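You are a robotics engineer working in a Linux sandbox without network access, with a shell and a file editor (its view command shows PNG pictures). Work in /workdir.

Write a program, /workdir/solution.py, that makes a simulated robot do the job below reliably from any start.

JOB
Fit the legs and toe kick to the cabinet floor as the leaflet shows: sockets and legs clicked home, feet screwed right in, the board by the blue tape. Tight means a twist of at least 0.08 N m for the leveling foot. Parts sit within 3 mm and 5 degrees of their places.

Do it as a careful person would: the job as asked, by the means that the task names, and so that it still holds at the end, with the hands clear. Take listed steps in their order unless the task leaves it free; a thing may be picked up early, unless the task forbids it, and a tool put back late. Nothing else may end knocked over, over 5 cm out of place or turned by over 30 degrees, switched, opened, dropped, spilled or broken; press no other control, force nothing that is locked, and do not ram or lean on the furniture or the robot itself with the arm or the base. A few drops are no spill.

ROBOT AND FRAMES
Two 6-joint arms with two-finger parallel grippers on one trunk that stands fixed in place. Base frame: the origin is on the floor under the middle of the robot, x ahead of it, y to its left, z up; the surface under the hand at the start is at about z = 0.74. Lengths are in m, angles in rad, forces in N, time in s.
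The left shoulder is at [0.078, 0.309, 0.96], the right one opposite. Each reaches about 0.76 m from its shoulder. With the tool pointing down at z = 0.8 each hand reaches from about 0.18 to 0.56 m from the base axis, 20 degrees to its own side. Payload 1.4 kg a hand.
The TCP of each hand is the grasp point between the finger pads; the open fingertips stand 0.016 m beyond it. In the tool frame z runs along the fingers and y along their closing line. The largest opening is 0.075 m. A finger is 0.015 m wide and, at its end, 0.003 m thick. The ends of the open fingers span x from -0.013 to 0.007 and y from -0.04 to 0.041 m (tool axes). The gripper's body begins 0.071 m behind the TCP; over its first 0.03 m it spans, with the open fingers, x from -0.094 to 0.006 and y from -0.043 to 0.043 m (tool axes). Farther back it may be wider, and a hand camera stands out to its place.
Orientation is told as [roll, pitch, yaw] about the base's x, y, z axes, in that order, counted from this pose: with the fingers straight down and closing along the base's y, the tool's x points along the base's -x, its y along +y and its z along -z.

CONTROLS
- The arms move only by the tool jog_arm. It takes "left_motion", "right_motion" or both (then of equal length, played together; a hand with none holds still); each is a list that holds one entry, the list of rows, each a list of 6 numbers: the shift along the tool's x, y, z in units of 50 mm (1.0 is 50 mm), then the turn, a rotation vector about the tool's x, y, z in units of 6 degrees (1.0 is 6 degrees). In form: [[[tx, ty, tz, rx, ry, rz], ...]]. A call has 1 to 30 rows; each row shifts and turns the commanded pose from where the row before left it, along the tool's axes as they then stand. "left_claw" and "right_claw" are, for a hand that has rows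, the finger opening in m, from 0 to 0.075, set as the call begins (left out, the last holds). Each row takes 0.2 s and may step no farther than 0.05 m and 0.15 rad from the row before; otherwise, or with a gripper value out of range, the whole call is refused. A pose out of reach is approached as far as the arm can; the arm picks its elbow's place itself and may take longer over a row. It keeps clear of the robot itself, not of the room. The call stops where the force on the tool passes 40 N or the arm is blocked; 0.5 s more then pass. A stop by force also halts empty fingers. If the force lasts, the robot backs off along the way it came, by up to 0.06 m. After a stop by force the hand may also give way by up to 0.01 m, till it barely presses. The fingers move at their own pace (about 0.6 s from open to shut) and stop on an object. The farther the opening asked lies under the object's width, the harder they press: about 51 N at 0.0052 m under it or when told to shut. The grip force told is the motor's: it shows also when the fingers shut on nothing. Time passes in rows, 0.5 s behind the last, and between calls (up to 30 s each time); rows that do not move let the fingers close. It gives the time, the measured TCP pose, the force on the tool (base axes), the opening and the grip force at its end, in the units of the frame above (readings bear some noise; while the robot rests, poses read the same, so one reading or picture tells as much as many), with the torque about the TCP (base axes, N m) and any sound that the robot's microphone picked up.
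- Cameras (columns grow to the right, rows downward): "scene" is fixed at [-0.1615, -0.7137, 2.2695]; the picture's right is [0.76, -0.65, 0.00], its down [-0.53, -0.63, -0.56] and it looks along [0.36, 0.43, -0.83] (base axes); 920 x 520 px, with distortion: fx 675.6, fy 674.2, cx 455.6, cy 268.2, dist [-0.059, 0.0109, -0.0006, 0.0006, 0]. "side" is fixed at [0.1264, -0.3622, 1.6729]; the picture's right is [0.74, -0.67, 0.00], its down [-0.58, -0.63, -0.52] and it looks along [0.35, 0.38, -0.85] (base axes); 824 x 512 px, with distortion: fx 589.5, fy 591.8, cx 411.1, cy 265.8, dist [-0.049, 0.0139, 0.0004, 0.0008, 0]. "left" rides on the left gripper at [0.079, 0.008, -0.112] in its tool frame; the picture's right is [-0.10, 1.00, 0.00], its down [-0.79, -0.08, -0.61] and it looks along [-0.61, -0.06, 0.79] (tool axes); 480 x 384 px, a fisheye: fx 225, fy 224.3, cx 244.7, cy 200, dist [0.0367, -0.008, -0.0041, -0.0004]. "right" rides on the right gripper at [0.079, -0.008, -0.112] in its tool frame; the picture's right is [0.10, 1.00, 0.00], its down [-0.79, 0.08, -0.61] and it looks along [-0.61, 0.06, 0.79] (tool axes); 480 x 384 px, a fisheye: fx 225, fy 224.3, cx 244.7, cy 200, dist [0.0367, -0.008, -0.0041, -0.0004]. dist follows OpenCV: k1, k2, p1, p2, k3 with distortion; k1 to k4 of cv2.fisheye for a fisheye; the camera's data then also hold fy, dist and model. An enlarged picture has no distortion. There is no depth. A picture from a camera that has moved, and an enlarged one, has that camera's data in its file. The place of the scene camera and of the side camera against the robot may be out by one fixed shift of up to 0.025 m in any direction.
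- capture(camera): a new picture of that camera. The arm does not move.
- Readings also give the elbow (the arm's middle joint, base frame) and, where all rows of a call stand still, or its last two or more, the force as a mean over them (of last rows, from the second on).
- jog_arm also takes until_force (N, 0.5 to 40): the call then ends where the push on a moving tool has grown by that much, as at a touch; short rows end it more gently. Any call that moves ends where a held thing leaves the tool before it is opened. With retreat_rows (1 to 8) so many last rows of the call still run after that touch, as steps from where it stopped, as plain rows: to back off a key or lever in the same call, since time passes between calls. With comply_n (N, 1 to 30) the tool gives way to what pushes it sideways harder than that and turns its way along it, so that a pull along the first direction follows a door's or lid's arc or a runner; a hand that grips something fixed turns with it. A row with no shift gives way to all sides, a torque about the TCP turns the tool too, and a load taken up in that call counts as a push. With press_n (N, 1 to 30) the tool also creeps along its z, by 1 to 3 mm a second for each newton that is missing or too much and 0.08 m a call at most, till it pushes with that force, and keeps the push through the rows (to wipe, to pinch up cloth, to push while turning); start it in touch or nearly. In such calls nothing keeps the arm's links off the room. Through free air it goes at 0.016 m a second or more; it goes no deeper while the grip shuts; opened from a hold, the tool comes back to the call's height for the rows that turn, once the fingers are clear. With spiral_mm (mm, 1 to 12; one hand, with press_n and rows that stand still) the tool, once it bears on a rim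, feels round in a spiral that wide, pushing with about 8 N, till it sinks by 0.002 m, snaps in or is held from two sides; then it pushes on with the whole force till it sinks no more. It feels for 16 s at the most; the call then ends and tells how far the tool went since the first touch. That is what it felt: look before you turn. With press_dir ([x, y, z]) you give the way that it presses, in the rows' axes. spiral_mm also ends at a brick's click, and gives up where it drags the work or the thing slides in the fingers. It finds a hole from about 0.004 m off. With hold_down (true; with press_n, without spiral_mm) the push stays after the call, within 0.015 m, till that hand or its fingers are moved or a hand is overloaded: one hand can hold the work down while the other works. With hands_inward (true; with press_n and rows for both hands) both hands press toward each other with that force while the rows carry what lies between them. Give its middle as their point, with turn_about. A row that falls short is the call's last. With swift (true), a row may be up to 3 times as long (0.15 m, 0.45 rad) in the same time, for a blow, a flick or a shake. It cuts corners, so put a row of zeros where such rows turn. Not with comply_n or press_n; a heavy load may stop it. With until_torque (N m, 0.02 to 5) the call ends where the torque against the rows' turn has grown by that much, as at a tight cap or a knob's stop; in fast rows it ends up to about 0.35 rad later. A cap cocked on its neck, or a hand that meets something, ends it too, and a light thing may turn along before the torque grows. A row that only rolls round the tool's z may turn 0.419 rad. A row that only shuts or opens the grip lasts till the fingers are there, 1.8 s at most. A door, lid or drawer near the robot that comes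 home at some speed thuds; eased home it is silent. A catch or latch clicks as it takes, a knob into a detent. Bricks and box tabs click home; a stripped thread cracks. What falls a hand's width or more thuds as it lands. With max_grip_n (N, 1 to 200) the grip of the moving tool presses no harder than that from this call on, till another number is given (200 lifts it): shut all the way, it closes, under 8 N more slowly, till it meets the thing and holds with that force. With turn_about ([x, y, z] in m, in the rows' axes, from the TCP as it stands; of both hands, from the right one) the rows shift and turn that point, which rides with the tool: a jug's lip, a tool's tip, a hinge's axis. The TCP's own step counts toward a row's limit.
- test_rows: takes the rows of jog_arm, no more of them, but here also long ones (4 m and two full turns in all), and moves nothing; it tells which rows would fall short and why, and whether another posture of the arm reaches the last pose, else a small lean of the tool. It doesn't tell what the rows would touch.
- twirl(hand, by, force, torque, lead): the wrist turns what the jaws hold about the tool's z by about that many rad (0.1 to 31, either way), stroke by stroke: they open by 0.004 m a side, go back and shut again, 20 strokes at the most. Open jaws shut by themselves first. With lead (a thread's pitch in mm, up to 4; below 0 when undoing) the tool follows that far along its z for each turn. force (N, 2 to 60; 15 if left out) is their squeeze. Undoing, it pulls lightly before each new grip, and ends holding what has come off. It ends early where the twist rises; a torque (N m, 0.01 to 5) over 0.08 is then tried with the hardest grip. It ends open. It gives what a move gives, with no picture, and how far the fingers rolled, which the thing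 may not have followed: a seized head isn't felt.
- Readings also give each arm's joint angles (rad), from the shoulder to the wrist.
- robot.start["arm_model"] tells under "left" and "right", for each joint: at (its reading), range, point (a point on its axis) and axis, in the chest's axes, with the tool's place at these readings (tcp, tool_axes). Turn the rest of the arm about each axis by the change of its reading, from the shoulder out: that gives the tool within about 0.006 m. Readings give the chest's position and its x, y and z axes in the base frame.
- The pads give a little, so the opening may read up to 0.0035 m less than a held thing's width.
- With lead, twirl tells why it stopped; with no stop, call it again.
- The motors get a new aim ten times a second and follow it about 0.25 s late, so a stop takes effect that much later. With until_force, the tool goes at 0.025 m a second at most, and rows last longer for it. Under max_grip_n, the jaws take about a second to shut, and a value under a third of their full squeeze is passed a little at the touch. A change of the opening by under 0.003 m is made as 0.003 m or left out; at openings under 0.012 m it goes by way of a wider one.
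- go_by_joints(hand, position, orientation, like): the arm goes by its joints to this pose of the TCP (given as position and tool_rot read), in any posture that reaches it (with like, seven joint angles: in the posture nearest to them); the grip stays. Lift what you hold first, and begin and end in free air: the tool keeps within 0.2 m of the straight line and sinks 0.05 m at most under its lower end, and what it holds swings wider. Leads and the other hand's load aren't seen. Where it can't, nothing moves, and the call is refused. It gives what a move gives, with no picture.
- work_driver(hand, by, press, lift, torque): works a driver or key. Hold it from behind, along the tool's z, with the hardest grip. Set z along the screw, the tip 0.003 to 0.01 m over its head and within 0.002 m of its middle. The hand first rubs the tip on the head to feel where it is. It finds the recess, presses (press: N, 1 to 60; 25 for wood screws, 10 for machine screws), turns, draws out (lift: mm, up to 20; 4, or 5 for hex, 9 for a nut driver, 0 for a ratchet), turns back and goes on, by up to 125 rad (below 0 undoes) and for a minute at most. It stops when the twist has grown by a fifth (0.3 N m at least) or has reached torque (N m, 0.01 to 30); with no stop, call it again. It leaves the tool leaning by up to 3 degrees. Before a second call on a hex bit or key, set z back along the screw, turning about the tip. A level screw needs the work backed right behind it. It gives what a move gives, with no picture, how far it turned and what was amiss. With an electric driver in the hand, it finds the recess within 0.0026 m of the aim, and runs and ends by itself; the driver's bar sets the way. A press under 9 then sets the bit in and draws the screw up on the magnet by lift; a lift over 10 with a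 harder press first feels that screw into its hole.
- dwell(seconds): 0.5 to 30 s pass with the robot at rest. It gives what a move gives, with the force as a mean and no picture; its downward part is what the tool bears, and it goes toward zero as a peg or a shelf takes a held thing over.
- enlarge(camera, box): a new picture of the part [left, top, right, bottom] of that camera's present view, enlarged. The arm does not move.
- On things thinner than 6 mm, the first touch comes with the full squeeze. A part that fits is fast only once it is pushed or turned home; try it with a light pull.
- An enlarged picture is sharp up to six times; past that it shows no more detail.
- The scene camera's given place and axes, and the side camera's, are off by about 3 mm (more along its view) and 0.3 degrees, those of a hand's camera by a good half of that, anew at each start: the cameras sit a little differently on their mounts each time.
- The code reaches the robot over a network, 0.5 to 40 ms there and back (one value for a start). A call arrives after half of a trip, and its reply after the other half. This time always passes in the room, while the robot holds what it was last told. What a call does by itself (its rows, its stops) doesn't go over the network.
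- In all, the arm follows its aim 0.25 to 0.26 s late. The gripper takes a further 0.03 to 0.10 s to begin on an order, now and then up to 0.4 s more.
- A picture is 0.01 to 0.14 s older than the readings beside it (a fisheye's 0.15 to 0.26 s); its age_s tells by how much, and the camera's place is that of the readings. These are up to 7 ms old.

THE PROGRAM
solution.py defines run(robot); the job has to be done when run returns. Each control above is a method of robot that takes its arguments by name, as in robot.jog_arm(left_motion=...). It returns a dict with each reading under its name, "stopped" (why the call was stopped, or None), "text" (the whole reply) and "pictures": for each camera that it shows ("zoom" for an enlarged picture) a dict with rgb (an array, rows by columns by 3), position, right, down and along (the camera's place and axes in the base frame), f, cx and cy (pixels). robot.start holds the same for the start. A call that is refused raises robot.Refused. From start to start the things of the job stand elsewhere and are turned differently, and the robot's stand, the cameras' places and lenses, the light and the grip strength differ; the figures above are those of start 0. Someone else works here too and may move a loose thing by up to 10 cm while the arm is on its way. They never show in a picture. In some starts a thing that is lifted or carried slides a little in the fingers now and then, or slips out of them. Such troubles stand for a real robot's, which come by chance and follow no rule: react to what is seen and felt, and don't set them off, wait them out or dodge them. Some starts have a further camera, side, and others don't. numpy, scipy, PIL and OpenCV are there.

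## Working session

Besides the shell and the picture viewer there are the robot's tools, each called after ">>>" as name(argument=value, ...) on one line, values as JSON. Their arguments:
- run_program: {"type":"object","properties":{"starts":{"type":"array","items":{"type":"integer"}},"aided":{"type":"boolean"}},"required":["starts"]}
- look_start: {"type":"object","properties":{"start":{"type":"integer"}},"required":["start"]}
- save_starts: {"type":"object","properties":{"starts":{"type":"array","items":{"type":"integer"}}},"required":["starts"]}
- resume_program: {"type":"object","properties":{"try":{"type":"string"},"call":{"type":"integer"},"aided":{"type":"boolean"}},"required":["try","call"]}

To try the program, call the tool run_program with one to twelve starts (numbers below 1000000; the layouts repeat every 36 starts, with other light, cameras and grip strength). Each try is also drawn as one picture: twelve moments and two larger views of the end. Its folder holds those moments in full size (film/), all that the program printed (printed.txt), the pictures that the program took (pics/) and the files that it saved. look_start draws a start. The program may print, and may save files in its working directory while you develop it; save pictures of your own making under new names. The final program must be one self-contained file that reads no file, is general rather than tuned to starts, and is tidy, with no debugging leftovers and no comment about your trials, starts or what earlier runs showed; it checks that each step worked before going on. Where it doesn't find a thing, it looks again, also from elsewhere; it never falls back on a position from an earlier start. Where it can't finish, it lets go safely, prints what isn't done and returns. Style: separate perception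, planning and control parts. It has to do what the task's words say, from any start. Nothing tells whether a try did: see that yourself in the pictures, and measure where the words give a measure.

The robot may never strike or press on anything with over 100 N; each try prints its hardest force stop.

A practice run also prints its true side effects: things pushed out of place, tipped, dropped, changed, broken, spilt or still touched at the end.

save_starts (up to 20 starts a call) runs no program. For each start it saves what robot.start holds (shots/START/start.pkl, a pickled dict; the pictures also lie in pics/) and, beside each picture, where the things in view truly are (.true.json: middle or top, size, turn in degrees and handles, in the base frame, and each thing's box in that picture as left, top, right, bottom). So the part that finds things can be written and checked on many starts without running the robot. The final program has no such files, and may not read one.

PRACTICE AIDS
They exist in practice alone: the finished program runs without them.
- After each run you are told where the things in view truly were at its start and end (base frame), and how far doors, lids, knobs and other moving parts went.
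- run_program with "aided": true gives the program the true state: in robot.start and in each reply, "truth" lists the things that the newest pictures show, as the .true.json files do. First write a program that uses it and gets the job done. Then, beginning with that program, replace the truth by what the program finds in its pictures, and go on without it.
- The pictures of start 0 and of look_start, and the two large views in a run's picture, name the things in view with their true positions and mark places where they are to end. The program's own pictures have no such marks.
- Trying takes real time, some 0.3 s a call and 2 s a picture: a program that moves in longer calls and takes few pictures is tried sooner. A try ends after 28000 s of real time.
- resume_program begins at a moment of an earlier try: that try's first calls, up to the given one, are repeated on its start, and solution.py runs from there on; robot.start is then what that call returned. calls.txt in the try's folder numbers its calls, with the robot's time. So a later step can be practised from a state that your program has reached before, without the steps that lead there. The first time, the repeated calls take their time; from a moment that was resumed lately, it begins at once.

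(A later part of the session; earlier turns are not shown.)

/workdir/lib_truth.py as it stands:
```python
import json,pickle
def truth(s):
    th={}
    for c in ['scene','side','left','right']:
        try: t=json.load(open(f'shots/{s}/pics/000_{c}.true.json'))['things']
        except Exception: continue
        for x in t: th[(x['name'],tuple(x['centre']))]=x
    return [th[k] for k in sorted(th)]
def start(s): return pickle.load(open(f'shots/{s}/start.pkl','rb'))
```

```bash
cd /workdir; ls -R runs/003_start9 | head -50; head -c 1500 runs/003_start9/printed.txt; cat runs/003_start9/calls.txt; python3 -c "
import cv2,numpy as np,glob
fs=sorted(glob.glob('runs/003_start9/pics/*zoom*.png'))[:4]
ims=[cv2.resize(cv2.imread(f),(920,518)) for f in fs]
cv2.imwrite('v/a.png',np.vstack([np.hstack(ims[:2]),np.hstack(ims[2:])]))"
```

```text
runs/003_start9:
calls.txt
film
film.png
pics
printed.txt
solution.py

runs/003_start9/film:
00_0s.png
01_0s.png
02_0s.png
03_0s.png
04_0s.png
05_0s.png
06_0s.png
07_0s.png
08_0s.png
09_0s.png
10_0s.png
11_0s.png

runs/003_start9/pics:
000_left.json
000_left.png
000_right.json
000_right.png
000_scene.json
000_scene.png
000_side.json
000_side.png
001_zoom.json
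001_zoom.png
002_zoom.json
002_zoom.png
003_zoom.json
003_zoom.png
004_zoom.json
004_zoom.png
005_zoom.json
005_zoom.png
006_zoom.json
006_zoom.png
007_zoom.json
007_zoom.png
008_zoom.json
008_zoom.png
['stopped', 'text', 'clock', 'left_position', 'left_tool_rot', 'left_force', 'left_wrist_torque', 'left_width', 'left_gripper_force', 'left_joint angles', 'left_elbow', 'right_position', 'right_tool_rot', 'right_force', 'right_wrist_torque', 'right_width', 'right_gripper_force', 'right_joint angles', 'right_elbow', 'chest position', 'chest axes', 'truth', 'pictures', 'arm_model'] ['Refused', '_answer', '_n', 'start']
[{'name': 'cabinet floor', 'centre': [0.376, 0.076, 0.749], 'size': [0.41, 0.27, 0.018], 'yaw': -93.0, 'tilt': 0, 'foot_top_z': [0.74, 0.758]}, {'name': 'toe kick clip', 'centre': [0.373, -0.322, 0.755], 'size': [0.051, 0.074, 0.03], 'yaw': 87.0, 'tilt': 0, 'foot_top_z': [0.74, 0.77]}, {'name': 'toe kick clip', 'centre': [0.256, -0.306, 0.755], 'size': [0.051, 0.074, 0.03], 'yaw': -62.0, 'tilt': 0, 'foot_top_z': [0.74, 0.77]}, {'name': 'toe kick board', 'centre': [0.568, 0.07, 0.784], 'size': [0.41, 0.012, 0.088], 'yaw': -90.0, 'tilt': 0, 'foot_top_z': [0.74, 0.828]}, {'name': 'leg socket', 'centre': [0.273, 0.338, 0.763], 'size': [0.054, 0.054, 0.043], 'yaw': -90.0, 'tilt': 0, 'foot_top_z': [0.741, 0.784]}, {'name': 'cabinet leg', 'centre': [0.254, 0.443, 0.756], 'size': [0.032, 0.032, 0.08], 'yaw': 82.0, 'tilt': 90, 'foot_top_z': [0.74, 0.772]}, {'name': 'leveling foot', 'centre': [0.272, -0.198, 0.759], 'size': [0.051, 0.051, 0.038], 'yaw': -90.0, 'tilt': 0, 'foot_top_z': [0.74, 0.778]}, {'name': 'leg socket', 'centre': [0.358, 0.338, 0.763], 'size': [0.054, 01 0.1 s enlarge
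2 0.1 s enlarge
3 0.2 s enlarge
4 0.2 s enlarge
5 0.3 s enlarge
6 0.3 s enlarge
7 0.4 s enlarge
8 0.4 s enlarge
```

View /workdir/v/a.png

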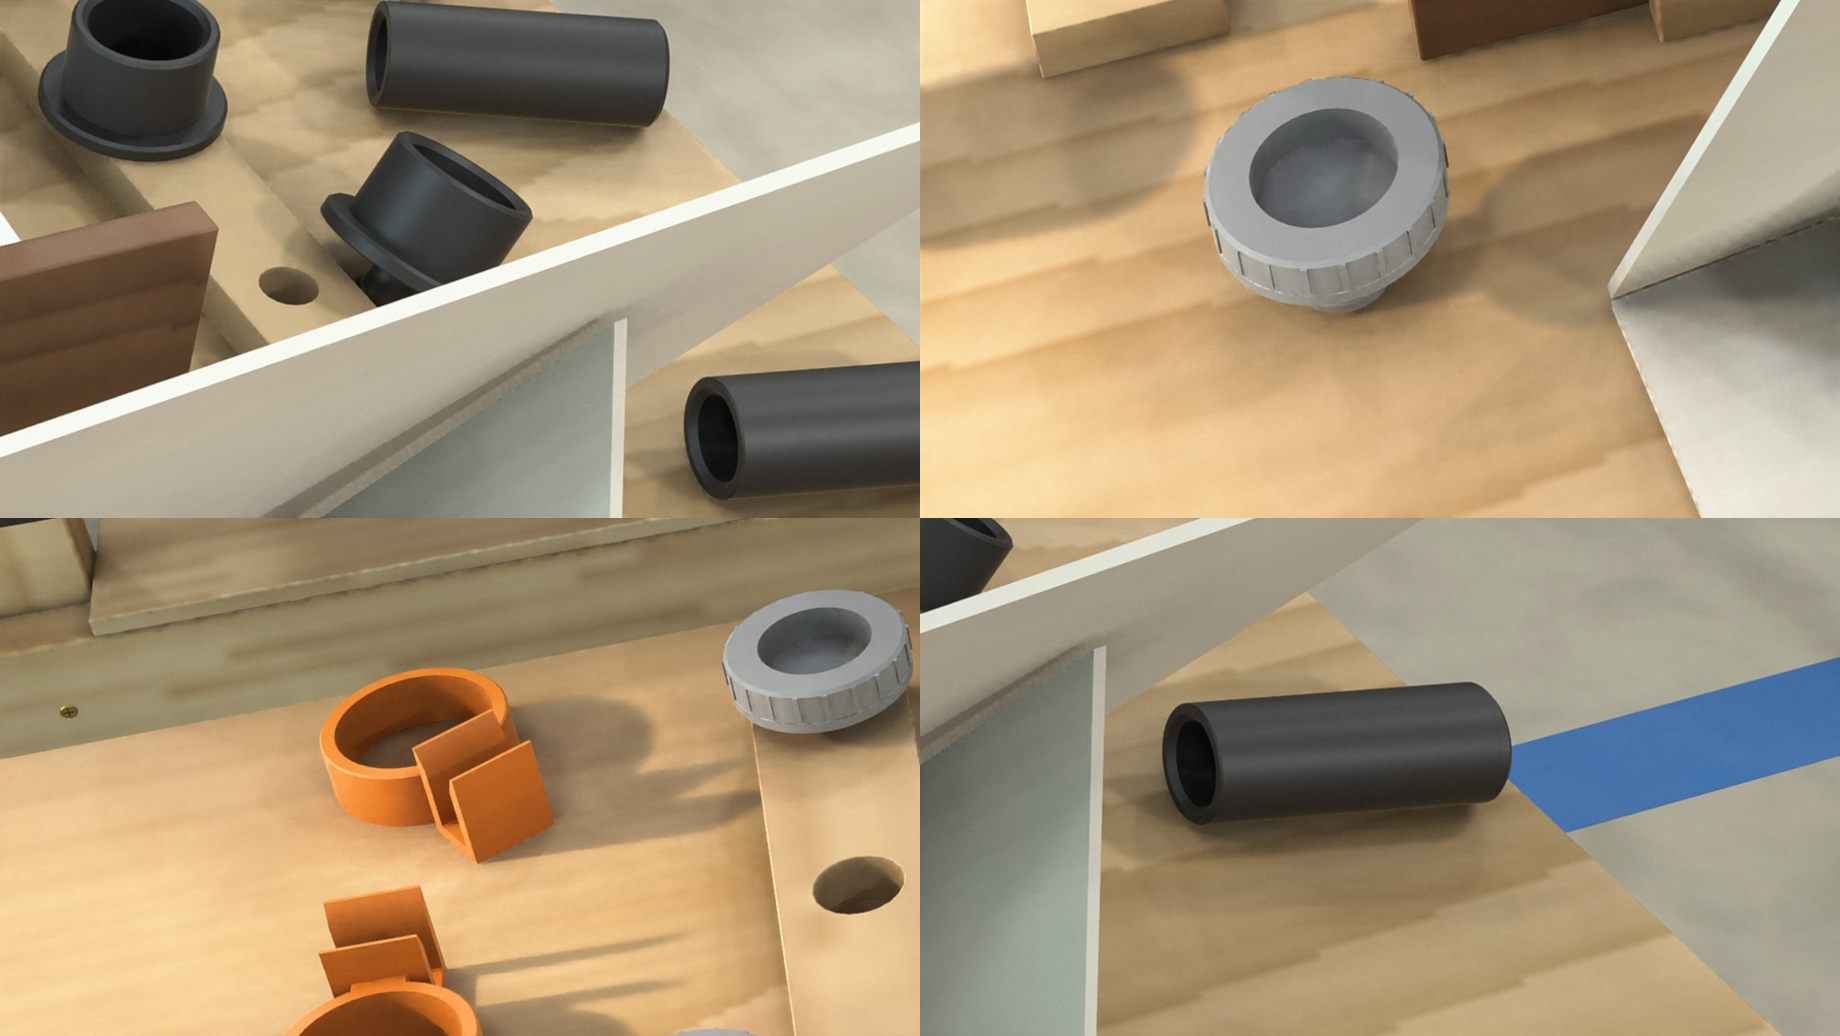

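>>> look_start(start=4)

```text
clock: 0.0
left_position: [0.2703, 0.4502, 0.9584]
left_tool_rot: [0.003, 0.0, 0.003]
left_force: [-0.1, 0.1, 0.2]
left_wrist_torque: [0.0, 0.0, 0.01]
left_width: 0.075
left_gripper_force: 0.1
left_joint angles: [-0.532, 0.091, 0.0, 1.815, 1.234, 1.574, -0.529]
left_elbow: [0.0978, 0.3219, 1.2232]
right_position: [0.3062, -0.1306, 0.9596]
right_tool_rot: [0.002, 0.005, 0.005]
right_force: [-1.0, 0.6, -0.2]
right_wrist_torque: [-0.04, -0.02, 0.04]
right_width: 0.075
right_gripper_force: 0.1
right_joint angles: [0.527, 0.25, 0.0, 1.625, 1.271, 1.567, 0.522]
right_elbow: [0.1338, -0.257, 1.216]
chest position: [-0.0001, 0.0, 0.96]
chest axes: [[1.0, -0.0002, 0.0], [0.0002, 1.0, 0.0], [0.0, 0.0, 1.0]]
pictures: runs/004_start4/pics/000_scene.png, runs/004_start4/pics/000_right.png, runs/004_start4/pics/000_left.png, runs/004_start4/pics/000_side.png
```

View /workdir/runs/004_start4/pics/000_scene.png

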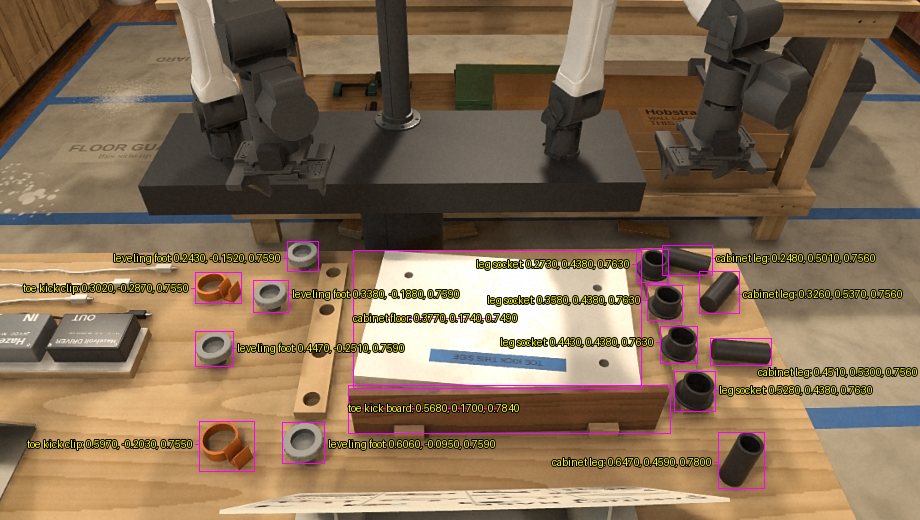

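```bash
cd /workdir; cat > solution.py <<'E'
import numpy as np, cv2, json
def run(robot):
    for cam,box in [('side',[410,0,670,270]),('side',[430,10,560,130]),('side',[530,60,670,180]),('side',[440,100,560,210]),('side',[510,150,630,260]),('left',[180,100,320,230]),('right',[110,80,280,220]),('left',[0,0,480,384]),('left',[200,120,280,184])]:
        r=robot.enlarge(camera=cam,box=box)
        z=r['pictures']['zoom']; print(cam,box,{k:(v.shape if k=='rgb' else v) for k,v in z.items()}, r.get('clock'), r['text'][:300])
E
```

```text
(no output)
```

>>> run_program(starts=[0])

```text
start 0: the program ran to its end; ended at 0 s after 9 calls; force stops 0; side effects: none; picture: runs/005_start0/film.png
truly, at the start (base frame, m): cabinet floor middle [0.462, 0.115, 0.749], turned -92.0 degrees; toe kick clip middle [0.339, -0.234, 0.755], turned -5.0 degrees; toe kick clip middle [0.486, -0.354, 0.755], turned -69.0 degrees; toe kick board middle [0.667, 0.138, 0.784], turned -90.0 degrees; leg socket middle [0.335, 0.395, 0.762], turned -5.0 degrees; cabinet leg middle [0.333, 0.48, 0.756], turned -140.0 degrees; leveling foot middle [0.372, -0.148, 0.759], turned -90.0 degrees; leg socket middle [0.423, 0.428, 0.762], turned -38.0 degrees; cabinet leg middle [0.468, 0.498, 0.756], turned -87.0 degrees; leveling foot middle [0.449, -0.243, 0.759], turned -54.0 degrees; leg socket middle [0.543, 0.388, 0.763], turned -90.0 degrees; cabinet leg middle [0.533, 0.456, 0.78], turned -89.0 degrees; leveling foot middle [0.754, -0.201, 0.759], turned 2.0 degrees; leg socket middle [0.628, 0.388, 0.763], turned -90.0 degrees; cabinet leg middle [0.673, 0.517, 0.756], turned 126.0 degrees; leveling foot middle [0.597, -0.247, 0.759], turned -173.0 degrees
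truly, at the end (base frame, m): cabinet floor middle [0.462, 0.115, 0.749], turned -92.0 degrees; toe kick clip middle [0.339, -0.234, 0.755], turned -5.0 degrees; toe kick clip middle [0.486, -0.354, 0.755], turned -69.0 degrees; toe kick board middle [0.667, 0.138, 0.784], turned -90.0 degrees; leg socket middle [0.335, 0.395, 0.762], turned -5.0 degrees; cabinet leg middle [0.333, 0.48, 0.756], turned -140.0 degrees; leveling foot middle [0.372, -0.148, 0.759], turned -90.0 degrees; leg socket middle [0.423, 0.428, 0.762], turned -38.0 degrees; cabinet leg middle [0.468, 0.498, 0.756], turned -87.0 degrees; leveling foot middle [0.449, -0.243, 0.759], turned -54.0 degrees; leg socket middle [0.543, 0.388, 0.763], turned -90.0 degrees; cabinet leg middle [0.533, 0.456, 0.78], turned -89.0 degrees; leveling foot middle [0.754, -0.201, 0.759], turned 2.0 degrees; leg socket middle [0.628, 0.388, 0.763], turned -90.0 degrees; cabinet leg middle [0.673, 0.517, 0.756], turned 126.0 degrees; leveling foot middle [0.597, -0.247, 0.759], turned -173.0 degrees
ng': array([ 0.3519,  0.3849, -0.8532]), 'f': 2464.1, 'cx': 57.7, 'cy': 1077.8, 'age_s': 0.071, 'rgb': (511, 824, 3)} None 4.18 times; it has an f, cx and cy of its own
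side [530, 60, 670, 180] {'position': array([ 0.1264, -0.3622,  1.6729]), 'right': array([ 0.738 , -0.6748,  0.    ]), 'down': array([-0.5757, -0.6297, -0.5216]), 'along': array([ 0.3519,  0.3849, -0.8532]), 'f': 2464.1, 'cx': -385.6, 'cy': 869.3, 'age_s': 0.067, 'rgb': (511, 824, 3)} None 4.18 times; it has an f, cx and cy of its own
side [440, 100, 560, 210] {'position': array([ 0.1264, -0.3622,  1.6729]), 'right': array([ 0.738 , -0.6748,  0.    ]), 'down': array([-0.5757, -0.6297, -0.5216]), 'along': array([ 0.3519,  0.3849, -0.8532]), 'f': 2721.8, 'cx': -0.7, 'cy': 767.8, 'age_s': 0.064, 'rgb': (511, 824, 3)} None 4.62 times; it has an f, cx and cy of its own
side [510, 150, 630, 260] {'position': array([ 0.1264, -0.3622,  1.6729]), 'right': array([ 0.738 , -0.6748,  0.    ]), 'down': array([-0.5757, -0.6297, -0.5216]), 'along': array([ 0.3519,  0.3849, -0.8532]), 'f': 2726.0, 'cx': -327.1, 'cy': 537.9, 'age_s': 0.084, 'rgb': (511, 824, 3)} None 4.62 times; it has an f, cx and cy of its own
left [180, 100, 320, 230] {'position': array([0.2002, 0.444 , 1.0708]), 'right': array([0.0914, 0.9958, 0.0049]), 'down': array([ 0.7899, -0.0755,  0.6085]), 'along': array([ 0.6063, -0.0518, -0.7936]), 'f': 701.7, 'cx': 220.4, 'cy': 363.6, 'age_s': 0.212, 'rgb': (480, 480, 3)} None 3.12 times; it has an f, cx and cy of its own
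right [110, 80, 280, 220] {'position': array([ 0.2055, -0.1825,  1.1226]), 'right': array([-0.1017,  0.9948,  0.004 ]), 'down': array([0.7867, 0.078 , 0.6124]), 'along': array([ 0.6089,  0.0653, -0.7905]), 'f': 519.9, 'cx': 389.8, 'cy': 387.9, 'age_s': 0.196, 'rgb': (480, 480, 3)} None 2.31 times; it has an f, cx and cy of its own
left [0, 0, 480, 384] {'position': array([0.2002, 0.444 , 1.0708]), 'right': array([0.0914, 0.9958, 0.0049]), 'down': array([ 0.7899, -0.0755,  0.6085]), 'along': array([ 0.6063, -0.0518, -0.7936]), 'f': 111.9, 'cx': 239.8, 'cy': 239.8, 'age_s': 0.229, 'rgb': (480, 480, 3)} None 0.50 times; it has an f, cx and cy of its own
left [200, 120, 280, 184] {'position': array([0.2002, 0.444 , 1.0708]), 'right': array([0.0914, 0.9958, 0.0049]), 'down': array([ 0.7899, -0.0755,  0.6085]), 'along': array([ 0.6063, -0.0518, -0.7936]), 'f': 1284.8, 'cx': 268.8, 'cy': 526.9, 'age_s': 0.206, 'rgb': (480, 480, 3)} None 5.71 times; it has an f, cx and cy of its own
```

```bash
cd /workdir; python3 -c "
import cv2,numpy as np,glob
fs=sorted(glob.glob('runs/005_start0/pics/*zoom*.png'))
ims=[cv2.imread(f) for f in fs[1:5]]
cv2.imwrite('v/a.png',np.vstack([np.hstack(ims[:2]),np.hstack(ims[2:])]))
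ims=[cv2.imread(f) for f in fs[5:9]]
cv2.imwrite('v/b.png',np.hstack(ims))
"
```

```text
(no output)
```

View /workdir/v/a.png

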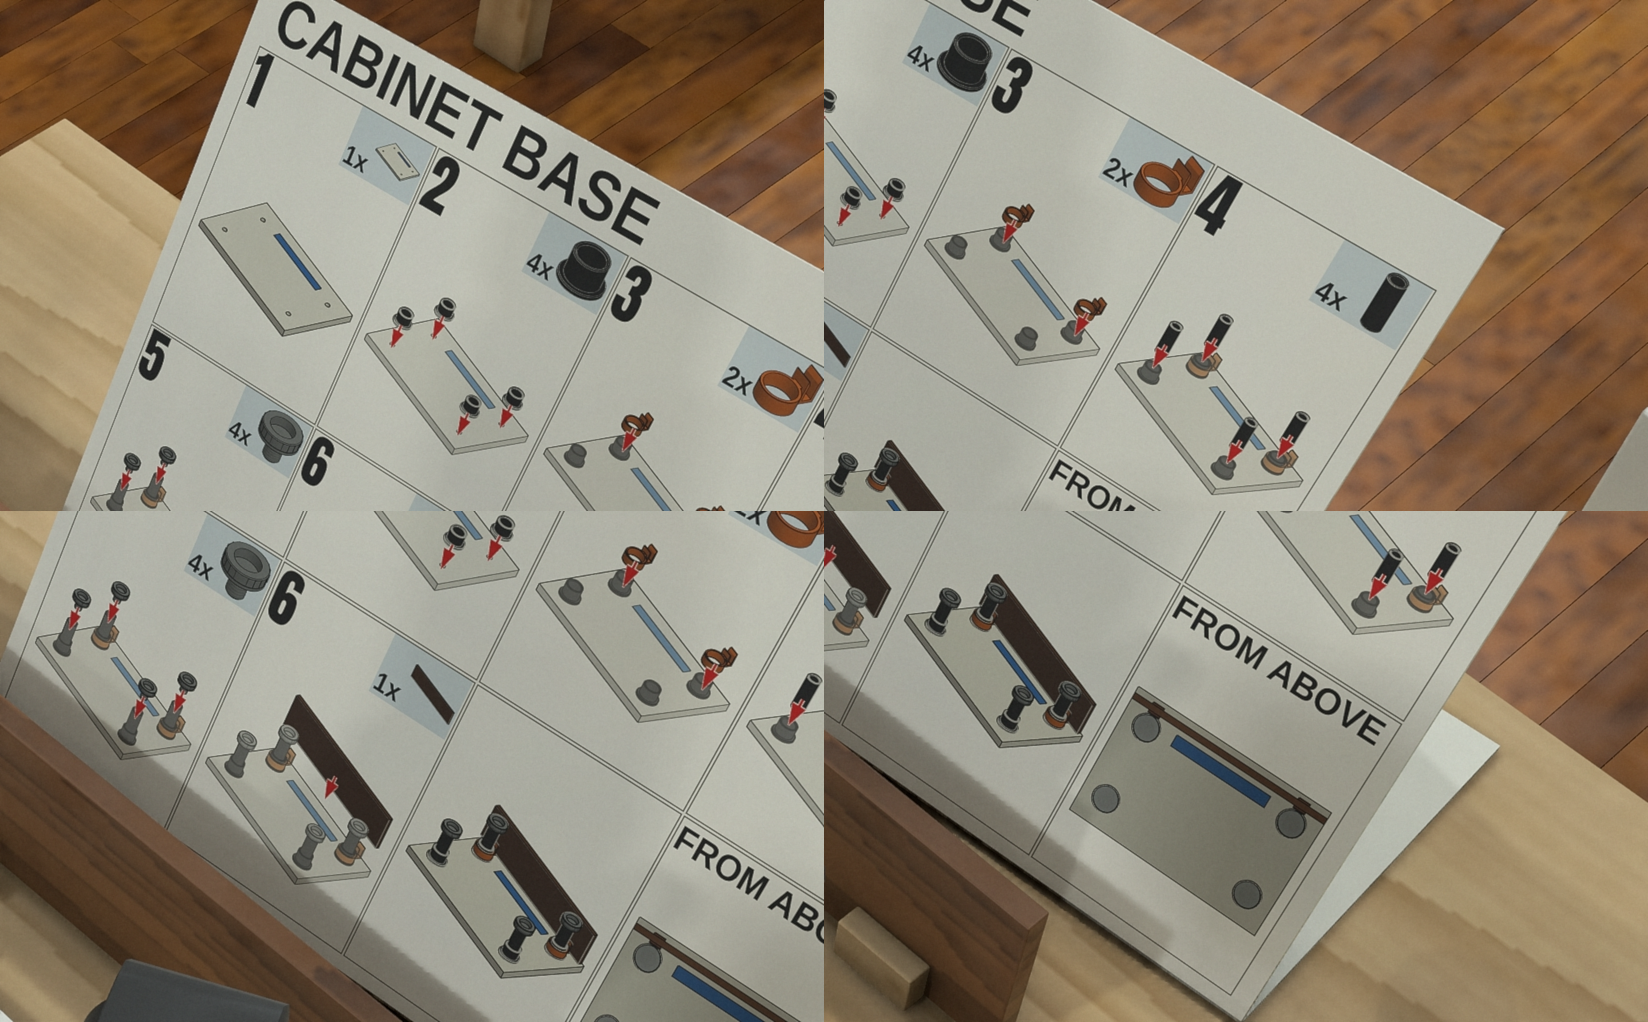

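View /workdir/v/b.png

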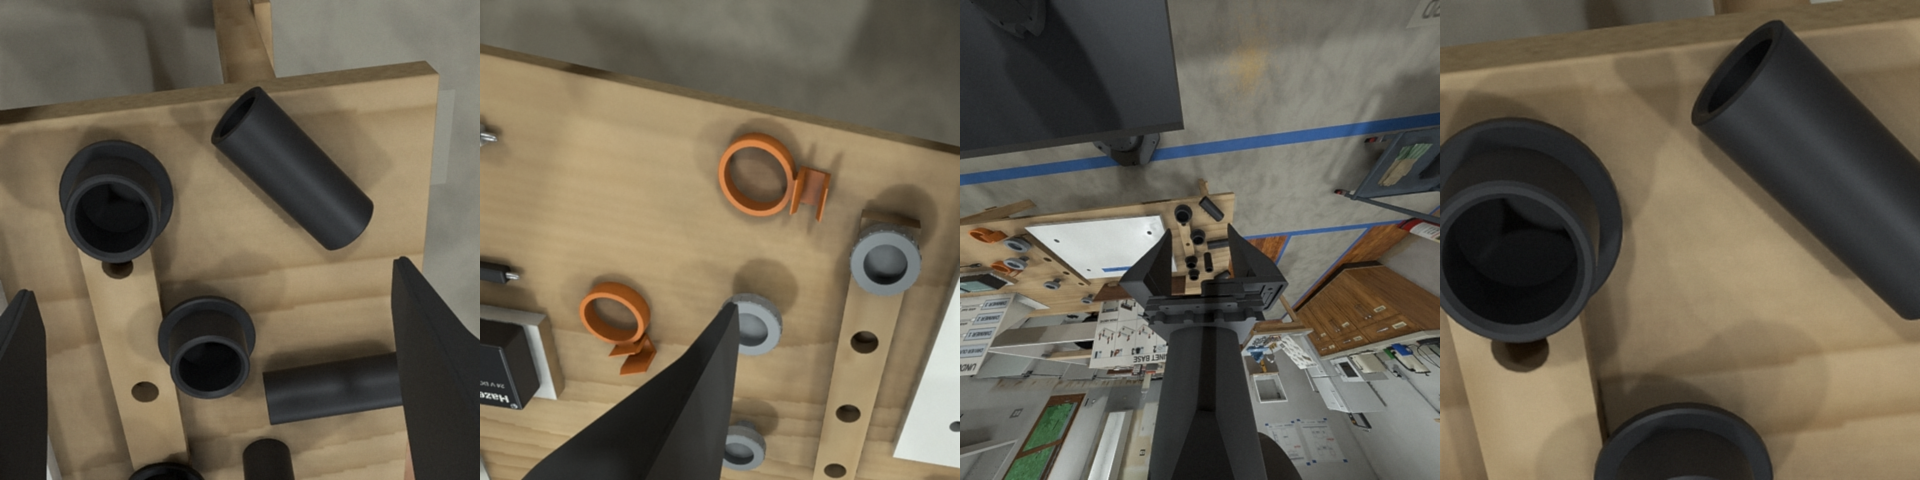

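```bash
cd /workdir; cat > t1.py <<'E'
import numpy as np, json, cv2
from lib_truth import *
from scipy.optimize import least_squares
from scipy.spatial.transform import Rotation as Rot
np.set_printoptions(precision=4,suppress=True,linewidth=200)
def proj(p,R,t,X):
    c=(X-t)@R
    if p['model']=='fisheye':
        r=np.hypot(c[:,0],c[:,1]); th=np.arctan2(r,c[:,2]); k=p['dist']
        d=th*(1+k[0]*th**2+k[1]*th**4+k[2]*th**6+k[3]*th**8)/r
        return np.c_[p['cx']+p['f']*d*c[:,0],p['cy']+p['fy']*d*c[:,1]]
    x=c[:,0]/c[:,2];y=c[:,1]/c[:,2];r2=x*x+y*y;k=p['dist'];s=1+k[0]*r2+k[1]*r2*r2
    return np.c_[p['cx']+p['f']*(x*s+2*k[2]*x*y+k[3]*(r2+2*x*x)),p['cy']+p['fy']*(y*s+k[2]*(r2+2*y*y)+2*k[3]*x*y)]
for s in [0,1,2,3,4,5,6,8,9,10]:
    d=start(s)
    for cam in ['left','right','scene','side']:
        p=d['pictures'][cam]; T=json.load(open(f'shots/{s}/pics/000_{cam}.true.json'))['things']
        T=[t for t in T if t['name'] in('leveling foot','leg socket','cabinet leg','toe kick clip') and 'box' in t]
        X=np.array([t['centre'] for t in T]); U=np.array([[(t['box'][0]+t['box'][2])/2,(t['box'][1]+t['box'][3])/2] for t in T])
        R=np.c_[p['right'],p['down'],p['along']]
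        f=lambda v:np.r_[(proj(p,Rot.from_rotvec(v[:3]).as_matrix()@R,p['position']+v[3:],X)-U).ravel(),v[3:]*100]
        r=least_squares(f,np.zeros(6),loss='soft_l1')
        print(s,cam,len(T),np.degrees(r.x[:3]).round(1),(r.x[3:]*1000).round(1),np.abs(f(np.zeros(6))[:-3]).mean().round(1),np.abs(r.fun[:-3]).mean().round(1))
for s in [0,1,5]:
    for h in ['left','right']:
        m=start(s)['arm_model'][h]
        print(h,np.array(m['at'])); print(np.c_[np.array(m['point']),np.array(m['axis'])], m['tcp'])
    break
E
python3 t1.py
```

```text
0 left 14 [ 2.5 -0.5 -0.5] [-1.7 -0.6 -3.2] 4.9 0.9
0 right 14 [-0.6 -2.6  5.1] [-3.  -5.9 -5.8] 9.3 0.6
0 scene 14 [ 0.3  0.1 -0.3] [ 5.1 -0.  -7. ] 1.5 0.5
0 side 14 [0.6 0.3 0.3] [ 14.2  -1.5 -11.8] 2.7 0.8
1 left 14 [ 0.5 -0.1  5. ] [ 1.4 -5.6 10. ] 9.5 1.0
1 right 14 [-1.6  0.9  4.9] [ 3.9 -4.8 -5.7] 9.5 0.6
1 scene 14 [ 0.5  0.8 -0.2] [  2.4  -7.4 -11.8] 4.0 0.6
1 side 14 [ 0.3  0.5 -0.1] [ -4.   -0.7 -19.4] 2.7 1.2
2 left 13 [-1.5 -1.4  3.4] [ 0.9 -3.8  0.7] 7.6 0.9
2 right 14 [ 2.1 -0.6  1.9] [  1.5 -10.9  -5.1] 4.2 1.1
2 scene 14 [ 0.6 -0.   0.2] [ -5.    4.  -10.3] 4.0 0.7
2 side 13 [ 0.6  0.2 -0.1] [ 0.4 -3.3 -4.4] 3.6 0.7
3 left 14 [-0.6  1.5 -0.2] [-0.5 -5.9  2.6] 5.0 1.5
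3 right 11 [ 0.4  2.3 -0.9] [ 5.4 -2.  -4.3] 2.8 0.9
3 scene 14 [-0.1  0.3  0.1] [ -1.6 -17.8  -3.4] 4.2 0.6
3 side 14 [-0.   0.  -0.1] [ -1.1 -15.   -1.4] 3.0 0.8
4 left 14 [ 0.9 -1.8  0.5] [-7.4  1.9  0.8] 4.0 1.5
4 right 14 [ 0.3 -1.9 -0.4] [-1.1 10.9  4.3] 5.5 1.1
4 scene 14 [0.5 0.3 0.7] [ -6.4  -5.2 -10.4] 4.9 1.2
4 side 14 [ 0.   0.6 -0. ] [ 0.8 -5.1 -3.8] 3.6 0.6
5 left 13 [-0.5  1.1 -2.6] [ 2.6  2.  -5.2] 6.8 1.1
5 right 13 [-0.6 -2.2  1. ] [-5.3  0.7 -3.4] 2.2 0.7
5 scene 14 [ 0.7 -0.1 -0.1] [-2.3  2.7 -2.8] 5.4 0.7
5 side 14 [0.2 0.  0. ] [  0.2   8.  -15.7] 2.7 0.9
6 left 13 [-2.   2.8  1.3] [ 6.9 -2.1  3.9] 6.0 0.8
6 right 14 [-0.7  2.2 -0.3] [ 7.5 -4.8 -3.4] 5.0 1.1
6 scene 14 [-0.2  0.   0. ] [-1.4 -9.2 -6.4] 5.2 0.7
6 side 13 [ 0.3 -0.1 -0.1] [ -1.4 -15.6 -11.8] 2.4 0.8
8 left 14 [ 1.2 -3.  -0.7] [-4.6  3.5 -7.8] 4.8 0.7
8 right 12 [-0.5  2.   0.9] [ 7.2 -4.  -4.4] 4.5 0.7
8 scene 14 [-0.1  0.1  0.3] [ -7.9  -2.8 -13.2] 6.5 0.9
8 side 14 [ 0.4  0.3 -0.3] [-4.2 -2.5 -9. ] 6.8 0.7
9 left 13 [ 1.5  1.6 -3.5] [ 6.2 -1.4  0.8] 6.7 0.8
9 right 14 [ 1.2 -0.4  0.3] [ 3.4 -5.1 -1.8] 3.3 1.2
9 scene 14 [0.5 0.3 0.4] [ 15.3   8.1 -14.8] 6.7 1.2
9 side 11 [ 0.   0.1 -0.1] [ 4.   4.5 -1.9] 0.9 0.7
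10 left 14 [-1.3 -0.5 -0. ] [-0.7  1.3  1.1] 4.0 1.2
10 right 13 [-1.8  0.8 -1.4] [8.4 1.4 0.2] 5.4 1.2
10 scene 14 [ 0.4  0.  -0.3] [  3.5   4.7 -14.8] 7.1 0.6
10 side 14 [0.5 0.2 0.2] [ 7.2  6.9 -3.5] 6.4 1.5
left [-0.4756  0.1     0.      1.8068  1.2357  1.5783 -0.47  ]
[[ 0.06    0.3    -0.0409  0.      0.     -1.    ]
 [ 0.0778  0.3091  0.     -0.4579  0.889   0.    ]
 [ 0.0778  0.3091  0.      0.      0.      0.    ]
 [ 0.1012  0.3212  0.2627 -0.4579  0.889   0.    ]
 [ 0.3244  0.4362  0.2386 -0.4579  0.889   0.    ]
 [ 0.3595  0.4543  0.1645  0.889   0.4579 -0.0009]
 [ 0.3242  0.4364  0.1293  0.0042 -0.0062  1.    ]] [0.2797, 0.437, -0.0016]
right [0.4348 0.0946 0.     1.6052 1.4394 1.5663 0.4311]
[[ 0.06   -0.3    -0.0409  0.      0.      1.    ]
 [ 0.0781 -0.2916  0.     -0.4213  0.9069  0.    ]
 [ 0.0781 -0.2916  0.      0.      0.      0.    ]
 [ 0.1008 -0.281   0.2628 -0.4213  0.9069  0.    ]
 [ 0.3281 -0.1754  0.2908 -0.4213  0.9069  0.    ]
 [ 0.3641 -0.1587  0.2169 -0.9069 -0.4212 -0.0024]
 [ 0.3283 -0.1752  0.1815  0.0002  0.0052 -1.    ]] [0.2843, -0.1747, 0.0505]
```

```bash
cd /workdir; cat > devlib.py <<'E'
import numpy as np, cv2, json, pickle, time
from scipy.spatial.transform import Rotation as Rot
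np.set_printoptions(precision=4,suppress=True,linewidth=200)
R0=np.diag([-1.,1,-1])
def rpy2R(r): return Rot.from_euler('xyz',r).as_matrix()@R0
def R2rpy(R): return Rot.from_matrix(R@R0).as_euler('xyz')
def rv(R): return Rot.from_matrix(R).as_rotvec()
def ex(v): return Rot.from_rotvec(v).as_matrix()
def Rt(yaw,pitch=0,roll=0): return rpy2R(np.radians([roll,-pitch,yaw]))
def rows_to(p0,R_0,p1,R1,step=0.03,astep=0.12,n=None):
    w=rv(R_0.T@R1); d=np.asarray(p1)-p0
    n=n or int(max(1,np.ceil(np.linalg.norm(d)/step),np.ceil(np.linalg.norm(w)/astep)))
    rows=[];R=R_0
    for i in range(n):
        rows.append([float(x) for x in np.r_[R.T@d/n/0.05,w/n/np.radians(6)]]); R=R@ex(w/n)
    return rows
class Arm:
    def __init__(s,robot,h):
        s.r=robot;s.h=h;s.last=robot.start;s.p,s.R=s.meas()
    def meas(s): return np.array(s.last[s.h+'_position']),rpy2R(s.last[s.h+'_tool_rot'])
    def jog(s,rows,claw=None,**k):
        a={s.h+'_motion':[rows]}
        if claw is not None:a[s.h+'_claw']=claw
        t=time.time();s.last=s.r.jog_arm(**a,**k);s.dt=time.time()-t;return s.last
    def to(s,p,R=None,claw=None,step=0.03,still=0,**k):
        R=s.R if R is None else R
        rows=rows_to(s.p,s.R,p,R,step)+[[0]*6]*still
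        while rows:
            r=s.jog(rows[:30],claw,**k);rows=rows[30:]
        s.p,s.R=np.array(p,float),R
        return r
    def rep(s,tag=''):
        p,R=s.meas();l=s.last
        print(tag,'t',l['clock'],'p',p,'err',((p-s.p)*1000).round(1),np.degrees(rv(R@s.R.T)).round(1),'F',l[s.h+'_force'],'T',l[s.h+'_wrist_torque'],'w',l[s.h+'_width'],l[s.h+'_gripper_force'],l['stopped'],list(l.get('pictures',{})),round(s.dt,1))
E
cat devlib.py > solution.py; cat >> solution.py <<'E'
def run(robot):
    log=[]
    A=Arm(robot,'left')
    r=A.to([0.33,0.2,0.95],Rt(0));A.rep('a');print(r['text']);print(list(r))
    r=A.jog([[0]*6]);A.rep('zero')
    r=A.jog([[0]*6]);A.rep('zero')
    for d in [(1,0,0)]*4+[(-1,0,0)]*5+[(0,1,0)]*4+[(0,-1,0)]*5+[(0,0,1)]*4+[(0,0,-1)]*5:
        A.to(A.p+np.array(d)*0.002);A.rep(str(d))
    r=robot.test_rows(left_motion=[rows_to(A.p,A.R,[0.7,0.1,0.8],Rt(0),n=3)]);print(r)
    t=time.time()
    for yaw,pitch,roll,p in [(0,0,0,(.4,.2,.9)),(-40,0,0,(.4,.1,.9)),(-40,25,0,(.45,.05,.9)),(-90,0,0,(.35,.15,.92)),(60,0,0,(.35,.15,.92)),(-20,0,25,(.35,.25,.92)),(-20,0,-25,(.35,.1,.92)),(-20,-15,0,(.28,.2,.9)),(-20,40,0,(.5,.2,.95)),(0,0,0,(.45,.3,.86)),(0,0,0,(.4,.2,.9)),(0,0,0,(.3,.1,1.0)),(0,0,0,(.4,.2,.9))]:
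        r=A.to(p,Rt(yaw,pitch,roll));A.rep(str((yaw,pitch,roll)))
        t=time.time();c=robot.capture(camera='left');print('cap',time.time()-t,[k for k in c])
        log.append(({k:v for k,v in r.items() if k!='pictures'},c['pictures']['left']))
    pickle.dump(log,open('log.pkl','wb'))
E
```

```text
(no output)
```

>>> run_program(starts=[3])

```text
start 3: the program ran to its end; ended at 50 s after 57 calls; force stops 0; side effects: none; picture: runs/006_start3/film.png
truly, at the start (base frame, m): cabinet floor middle [0.383, 0.055, 0.749], turned -87.0 degrees; toe kick clip middle [0.271, -0.418, 0.755], turned -102.0 degrees; toe kick clip middle [0.543, -0.375, 0.755], turned 107.0 degrees; toe kick board middle [0.568, 0.07, 0.784], turned -90.0 degrees; leg socket middle [0.273, 0.338, 0.763], turned -90.0 degrees; cabinet leg middle [0.261, 0.465, 0.756], turned 109.0 degrees; leveling foot middle [0.406, -0.282, 0.759], turned 16.0 degrees; leg socket middle [0.358, 0.338, 0.763], turned -90.0 degrees; cabinet leg middle [0.334, 0.46, 0.756], turned 107.0 degrees; leveling foot middle [0.232, -0.288, 0.759], turned 132.0 degrees; leg socket middle [0.443, 0.338, 0.763], turned -90.0 degrees; cabinet leg middle [0.446, 0.453, 0.756], turned 4.0 degrees; leveling foot middle [0.424, -0.418, 0.759], turned 27.0 degrees; leg socket middle [0.528, 0.338, 0.763], turned -90.0 degrees; cabinet leg middle [0.652, 0.464, 0.756], turned 12.0 degrees; leveling foot middle [0.588, -0.248, 0.759], turned -113.0 degrees
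truly, at the end (base frame, m): cabinet floor middle [0.383, 0.055, 0.749], turned -87.0 degrees; toe kick clip middle [0.271, -0.418, 0.755], turned -102.0 degrees; toe kick clip middle [0.543, -0.375, 0.755], turned 107.0 degrees; toe kick board middle [0.568, 0.07, 0.784], turned -90.0 degrees; leg socket middle [0.273, 0.338, 0.763], turned -90.0 degrees; cabinet leg middle [0.261, 0.465, 0.756], turned 109.0 degrees; leveling foot middle [0.406, -0.282, 0.759], turned 16.0 degrees; leg socket middle [0.358, 0.338, 0.763], turned -90.0 degrees; cabinet leg middle [0.334, 0.46, 0.756], turned 107.0 degrees; leveling foot middle [0.232, -0.288, 0.759], turned 132.0 degrees; leg socket middle [0.443, 0.338, 0.763], turned -90.0 degrees; cabinet leg middle [0.446, 0.453, 0.756], turned 4.0 degrees; leveling foot middle [0.424, -0.418, 0.759], turned 27.0 degrees; leg socket middle [0.528, 0.338, 0.763], turned -90.0 degrees; cabinet leg middle [0.652, 0.464, 0.756], turned 12.0 degrees; leveling foot middle [0.588, -0.248, 0.759], turned -113.0 degrees
994 0.9014] err [ 0.7 -0.6  1.4] [ 0.  -0.2  0.5] F [-4.2, 2.1, -0.5] T [-0.02, -0.04, -0.01] w 0.075 0.0 None [] 0.7
cap 0.988631010055542 ['stopped', 'text', 'taken', 'pictures']
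(-40, 25, 0) t 26.9 p [0.4493 0.0527 0.8995] err [-0.7  2.7 -0.5] [0.7 0.4 0. ] F [3.1, -1.7, -0.5] T [0.06, 0.01, 0.02] w 0.075 0.2 None [] 0.6
cap 0.5516996383666992 ['stopped', 'text', 'taken', 'pictures']
(-90, 0, 0) t 29.3 p [0.3502 0.15   0.9188] err [ 0.2  0.  -1.2] [-0.3  0.2  0.5] F [-0.4, -0.9, -0.7] T [-0.03, -0.03, 0.01] w 0.075 0.0 None [] 1.0
cap 0.7080810070037842 ['stopped', 'text', 'taken', 'pictures']
(60, 0, 0) t 34.2 p [0.35   0.1504 0.9189] err [ 0.   0.4 -1.1] [ 0.1  0.4 -0.3] F [2.4, -1.0, 0.2] T [0.03, 0.0, -0.05] w 0.075 0.1 None [] 2.1
cap 0.8108789920806885 ['stopped', 'text', 'taken', 'pictures']
(-20, 0, 25) t 37.5 p [0.3486 0.2495 0.9195] err [-1.4 -0.5 -0.5] [0.  0.3 0.3] F [2.9, -0.4, -0.3] T [-0.04, -0.02, 0.02] w 0.075 0.0 None [] 1.4
cap 0.5490782260894775 ['stopped', 'text', 'taken', 'pictures']
(-20, 0, -25) t 39.6 p [0.3497 0.1019 0.9199] err [-0.3  1.9 -0.1] [ 0.5 -0.   0.1] F [-1.5, -0.6, 0.3] T [0.05, 0.01, -0.01] w 0.075 0.0 None [] 0.9
cap 0.8090417385101318 ['stopped', 'text', 'taken', 'pictures']
(-20, -15, 0) t 41.1 p [0.2791 0.2008 0.899 ] err [-0.9  0.8 -1. ] [-0.3  0.1 -0.2] F [1.5, 0.1, -0.1] T [-0.01, 0.02, 0.01] w 0.075 0.0 None [] 0.7
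cap 0.5287532806396484 ['stopped', 'text', 'taken', 'pictures']
(-20, 40, 0) t 43.3 p [0.4993 0.2007 0.9511] err [-0.7  0.7  1.1] [0.3 0.2 0.5] F [-0.6, 0.1, 1.1] T [0.01, 0.05, 0.01] w 0.075 0.1 None [] 0.9
cap 0.619610071182251 ['stopped', 'text', 'taken', 'pictures']
(0, 0, 0) t 45.2 p [0.4497 0.2994 0.8614] err [-0.3 -0.6  1.4] [-0.3 -0.2 -0.4] F [-4.0, -0.4, -0.6] T [0.02, -0.03, -0.02] w 0.075 0.0 None [] 0.8
cap 0.7503900527954102 ['stopped', 'text', 'taken', 'pictures']
(0, 0, 0) t 46.6 p [0.402  0.201  0.8988] err [ 2.   1.  -1.2] [-0.3  0.2 -0.2] F [3.5, -0.1, 0.5] T [-0.01, -0.01, -0.04] w 0.075 0.1 None [] 0.6
cap 0.5323171615600586 ['stopped', 'text', 'taken', 'pictures']
(0, 0, 0) t 48.3 p [0.2994 0.0991 1.0001] err [-0.6 -0.9  0.1] [-0.2  0.4 -0.3] F [-0.5, 0.0, -0.2] T [-0.06, 0.03, -0.02] w 0.075 0.1 None [] 0.7
cap 0.5599539279937744 ['stopped', 'text', 'taken', 'pictures']
(0, 0, 0) t 50.0 p [0.3985 0.1989 0.902 ] err [-1.5 -1.1  2. ] [-0.2  0.2  0.2] F [-4.2, 0.2, -0.1] T [0.02, 0.0, 0.04] w 0.075 0.1 None [] 0.7
cap 0.4969015121459961 ['stopped', 'text', 'taken', 'pictures']
```

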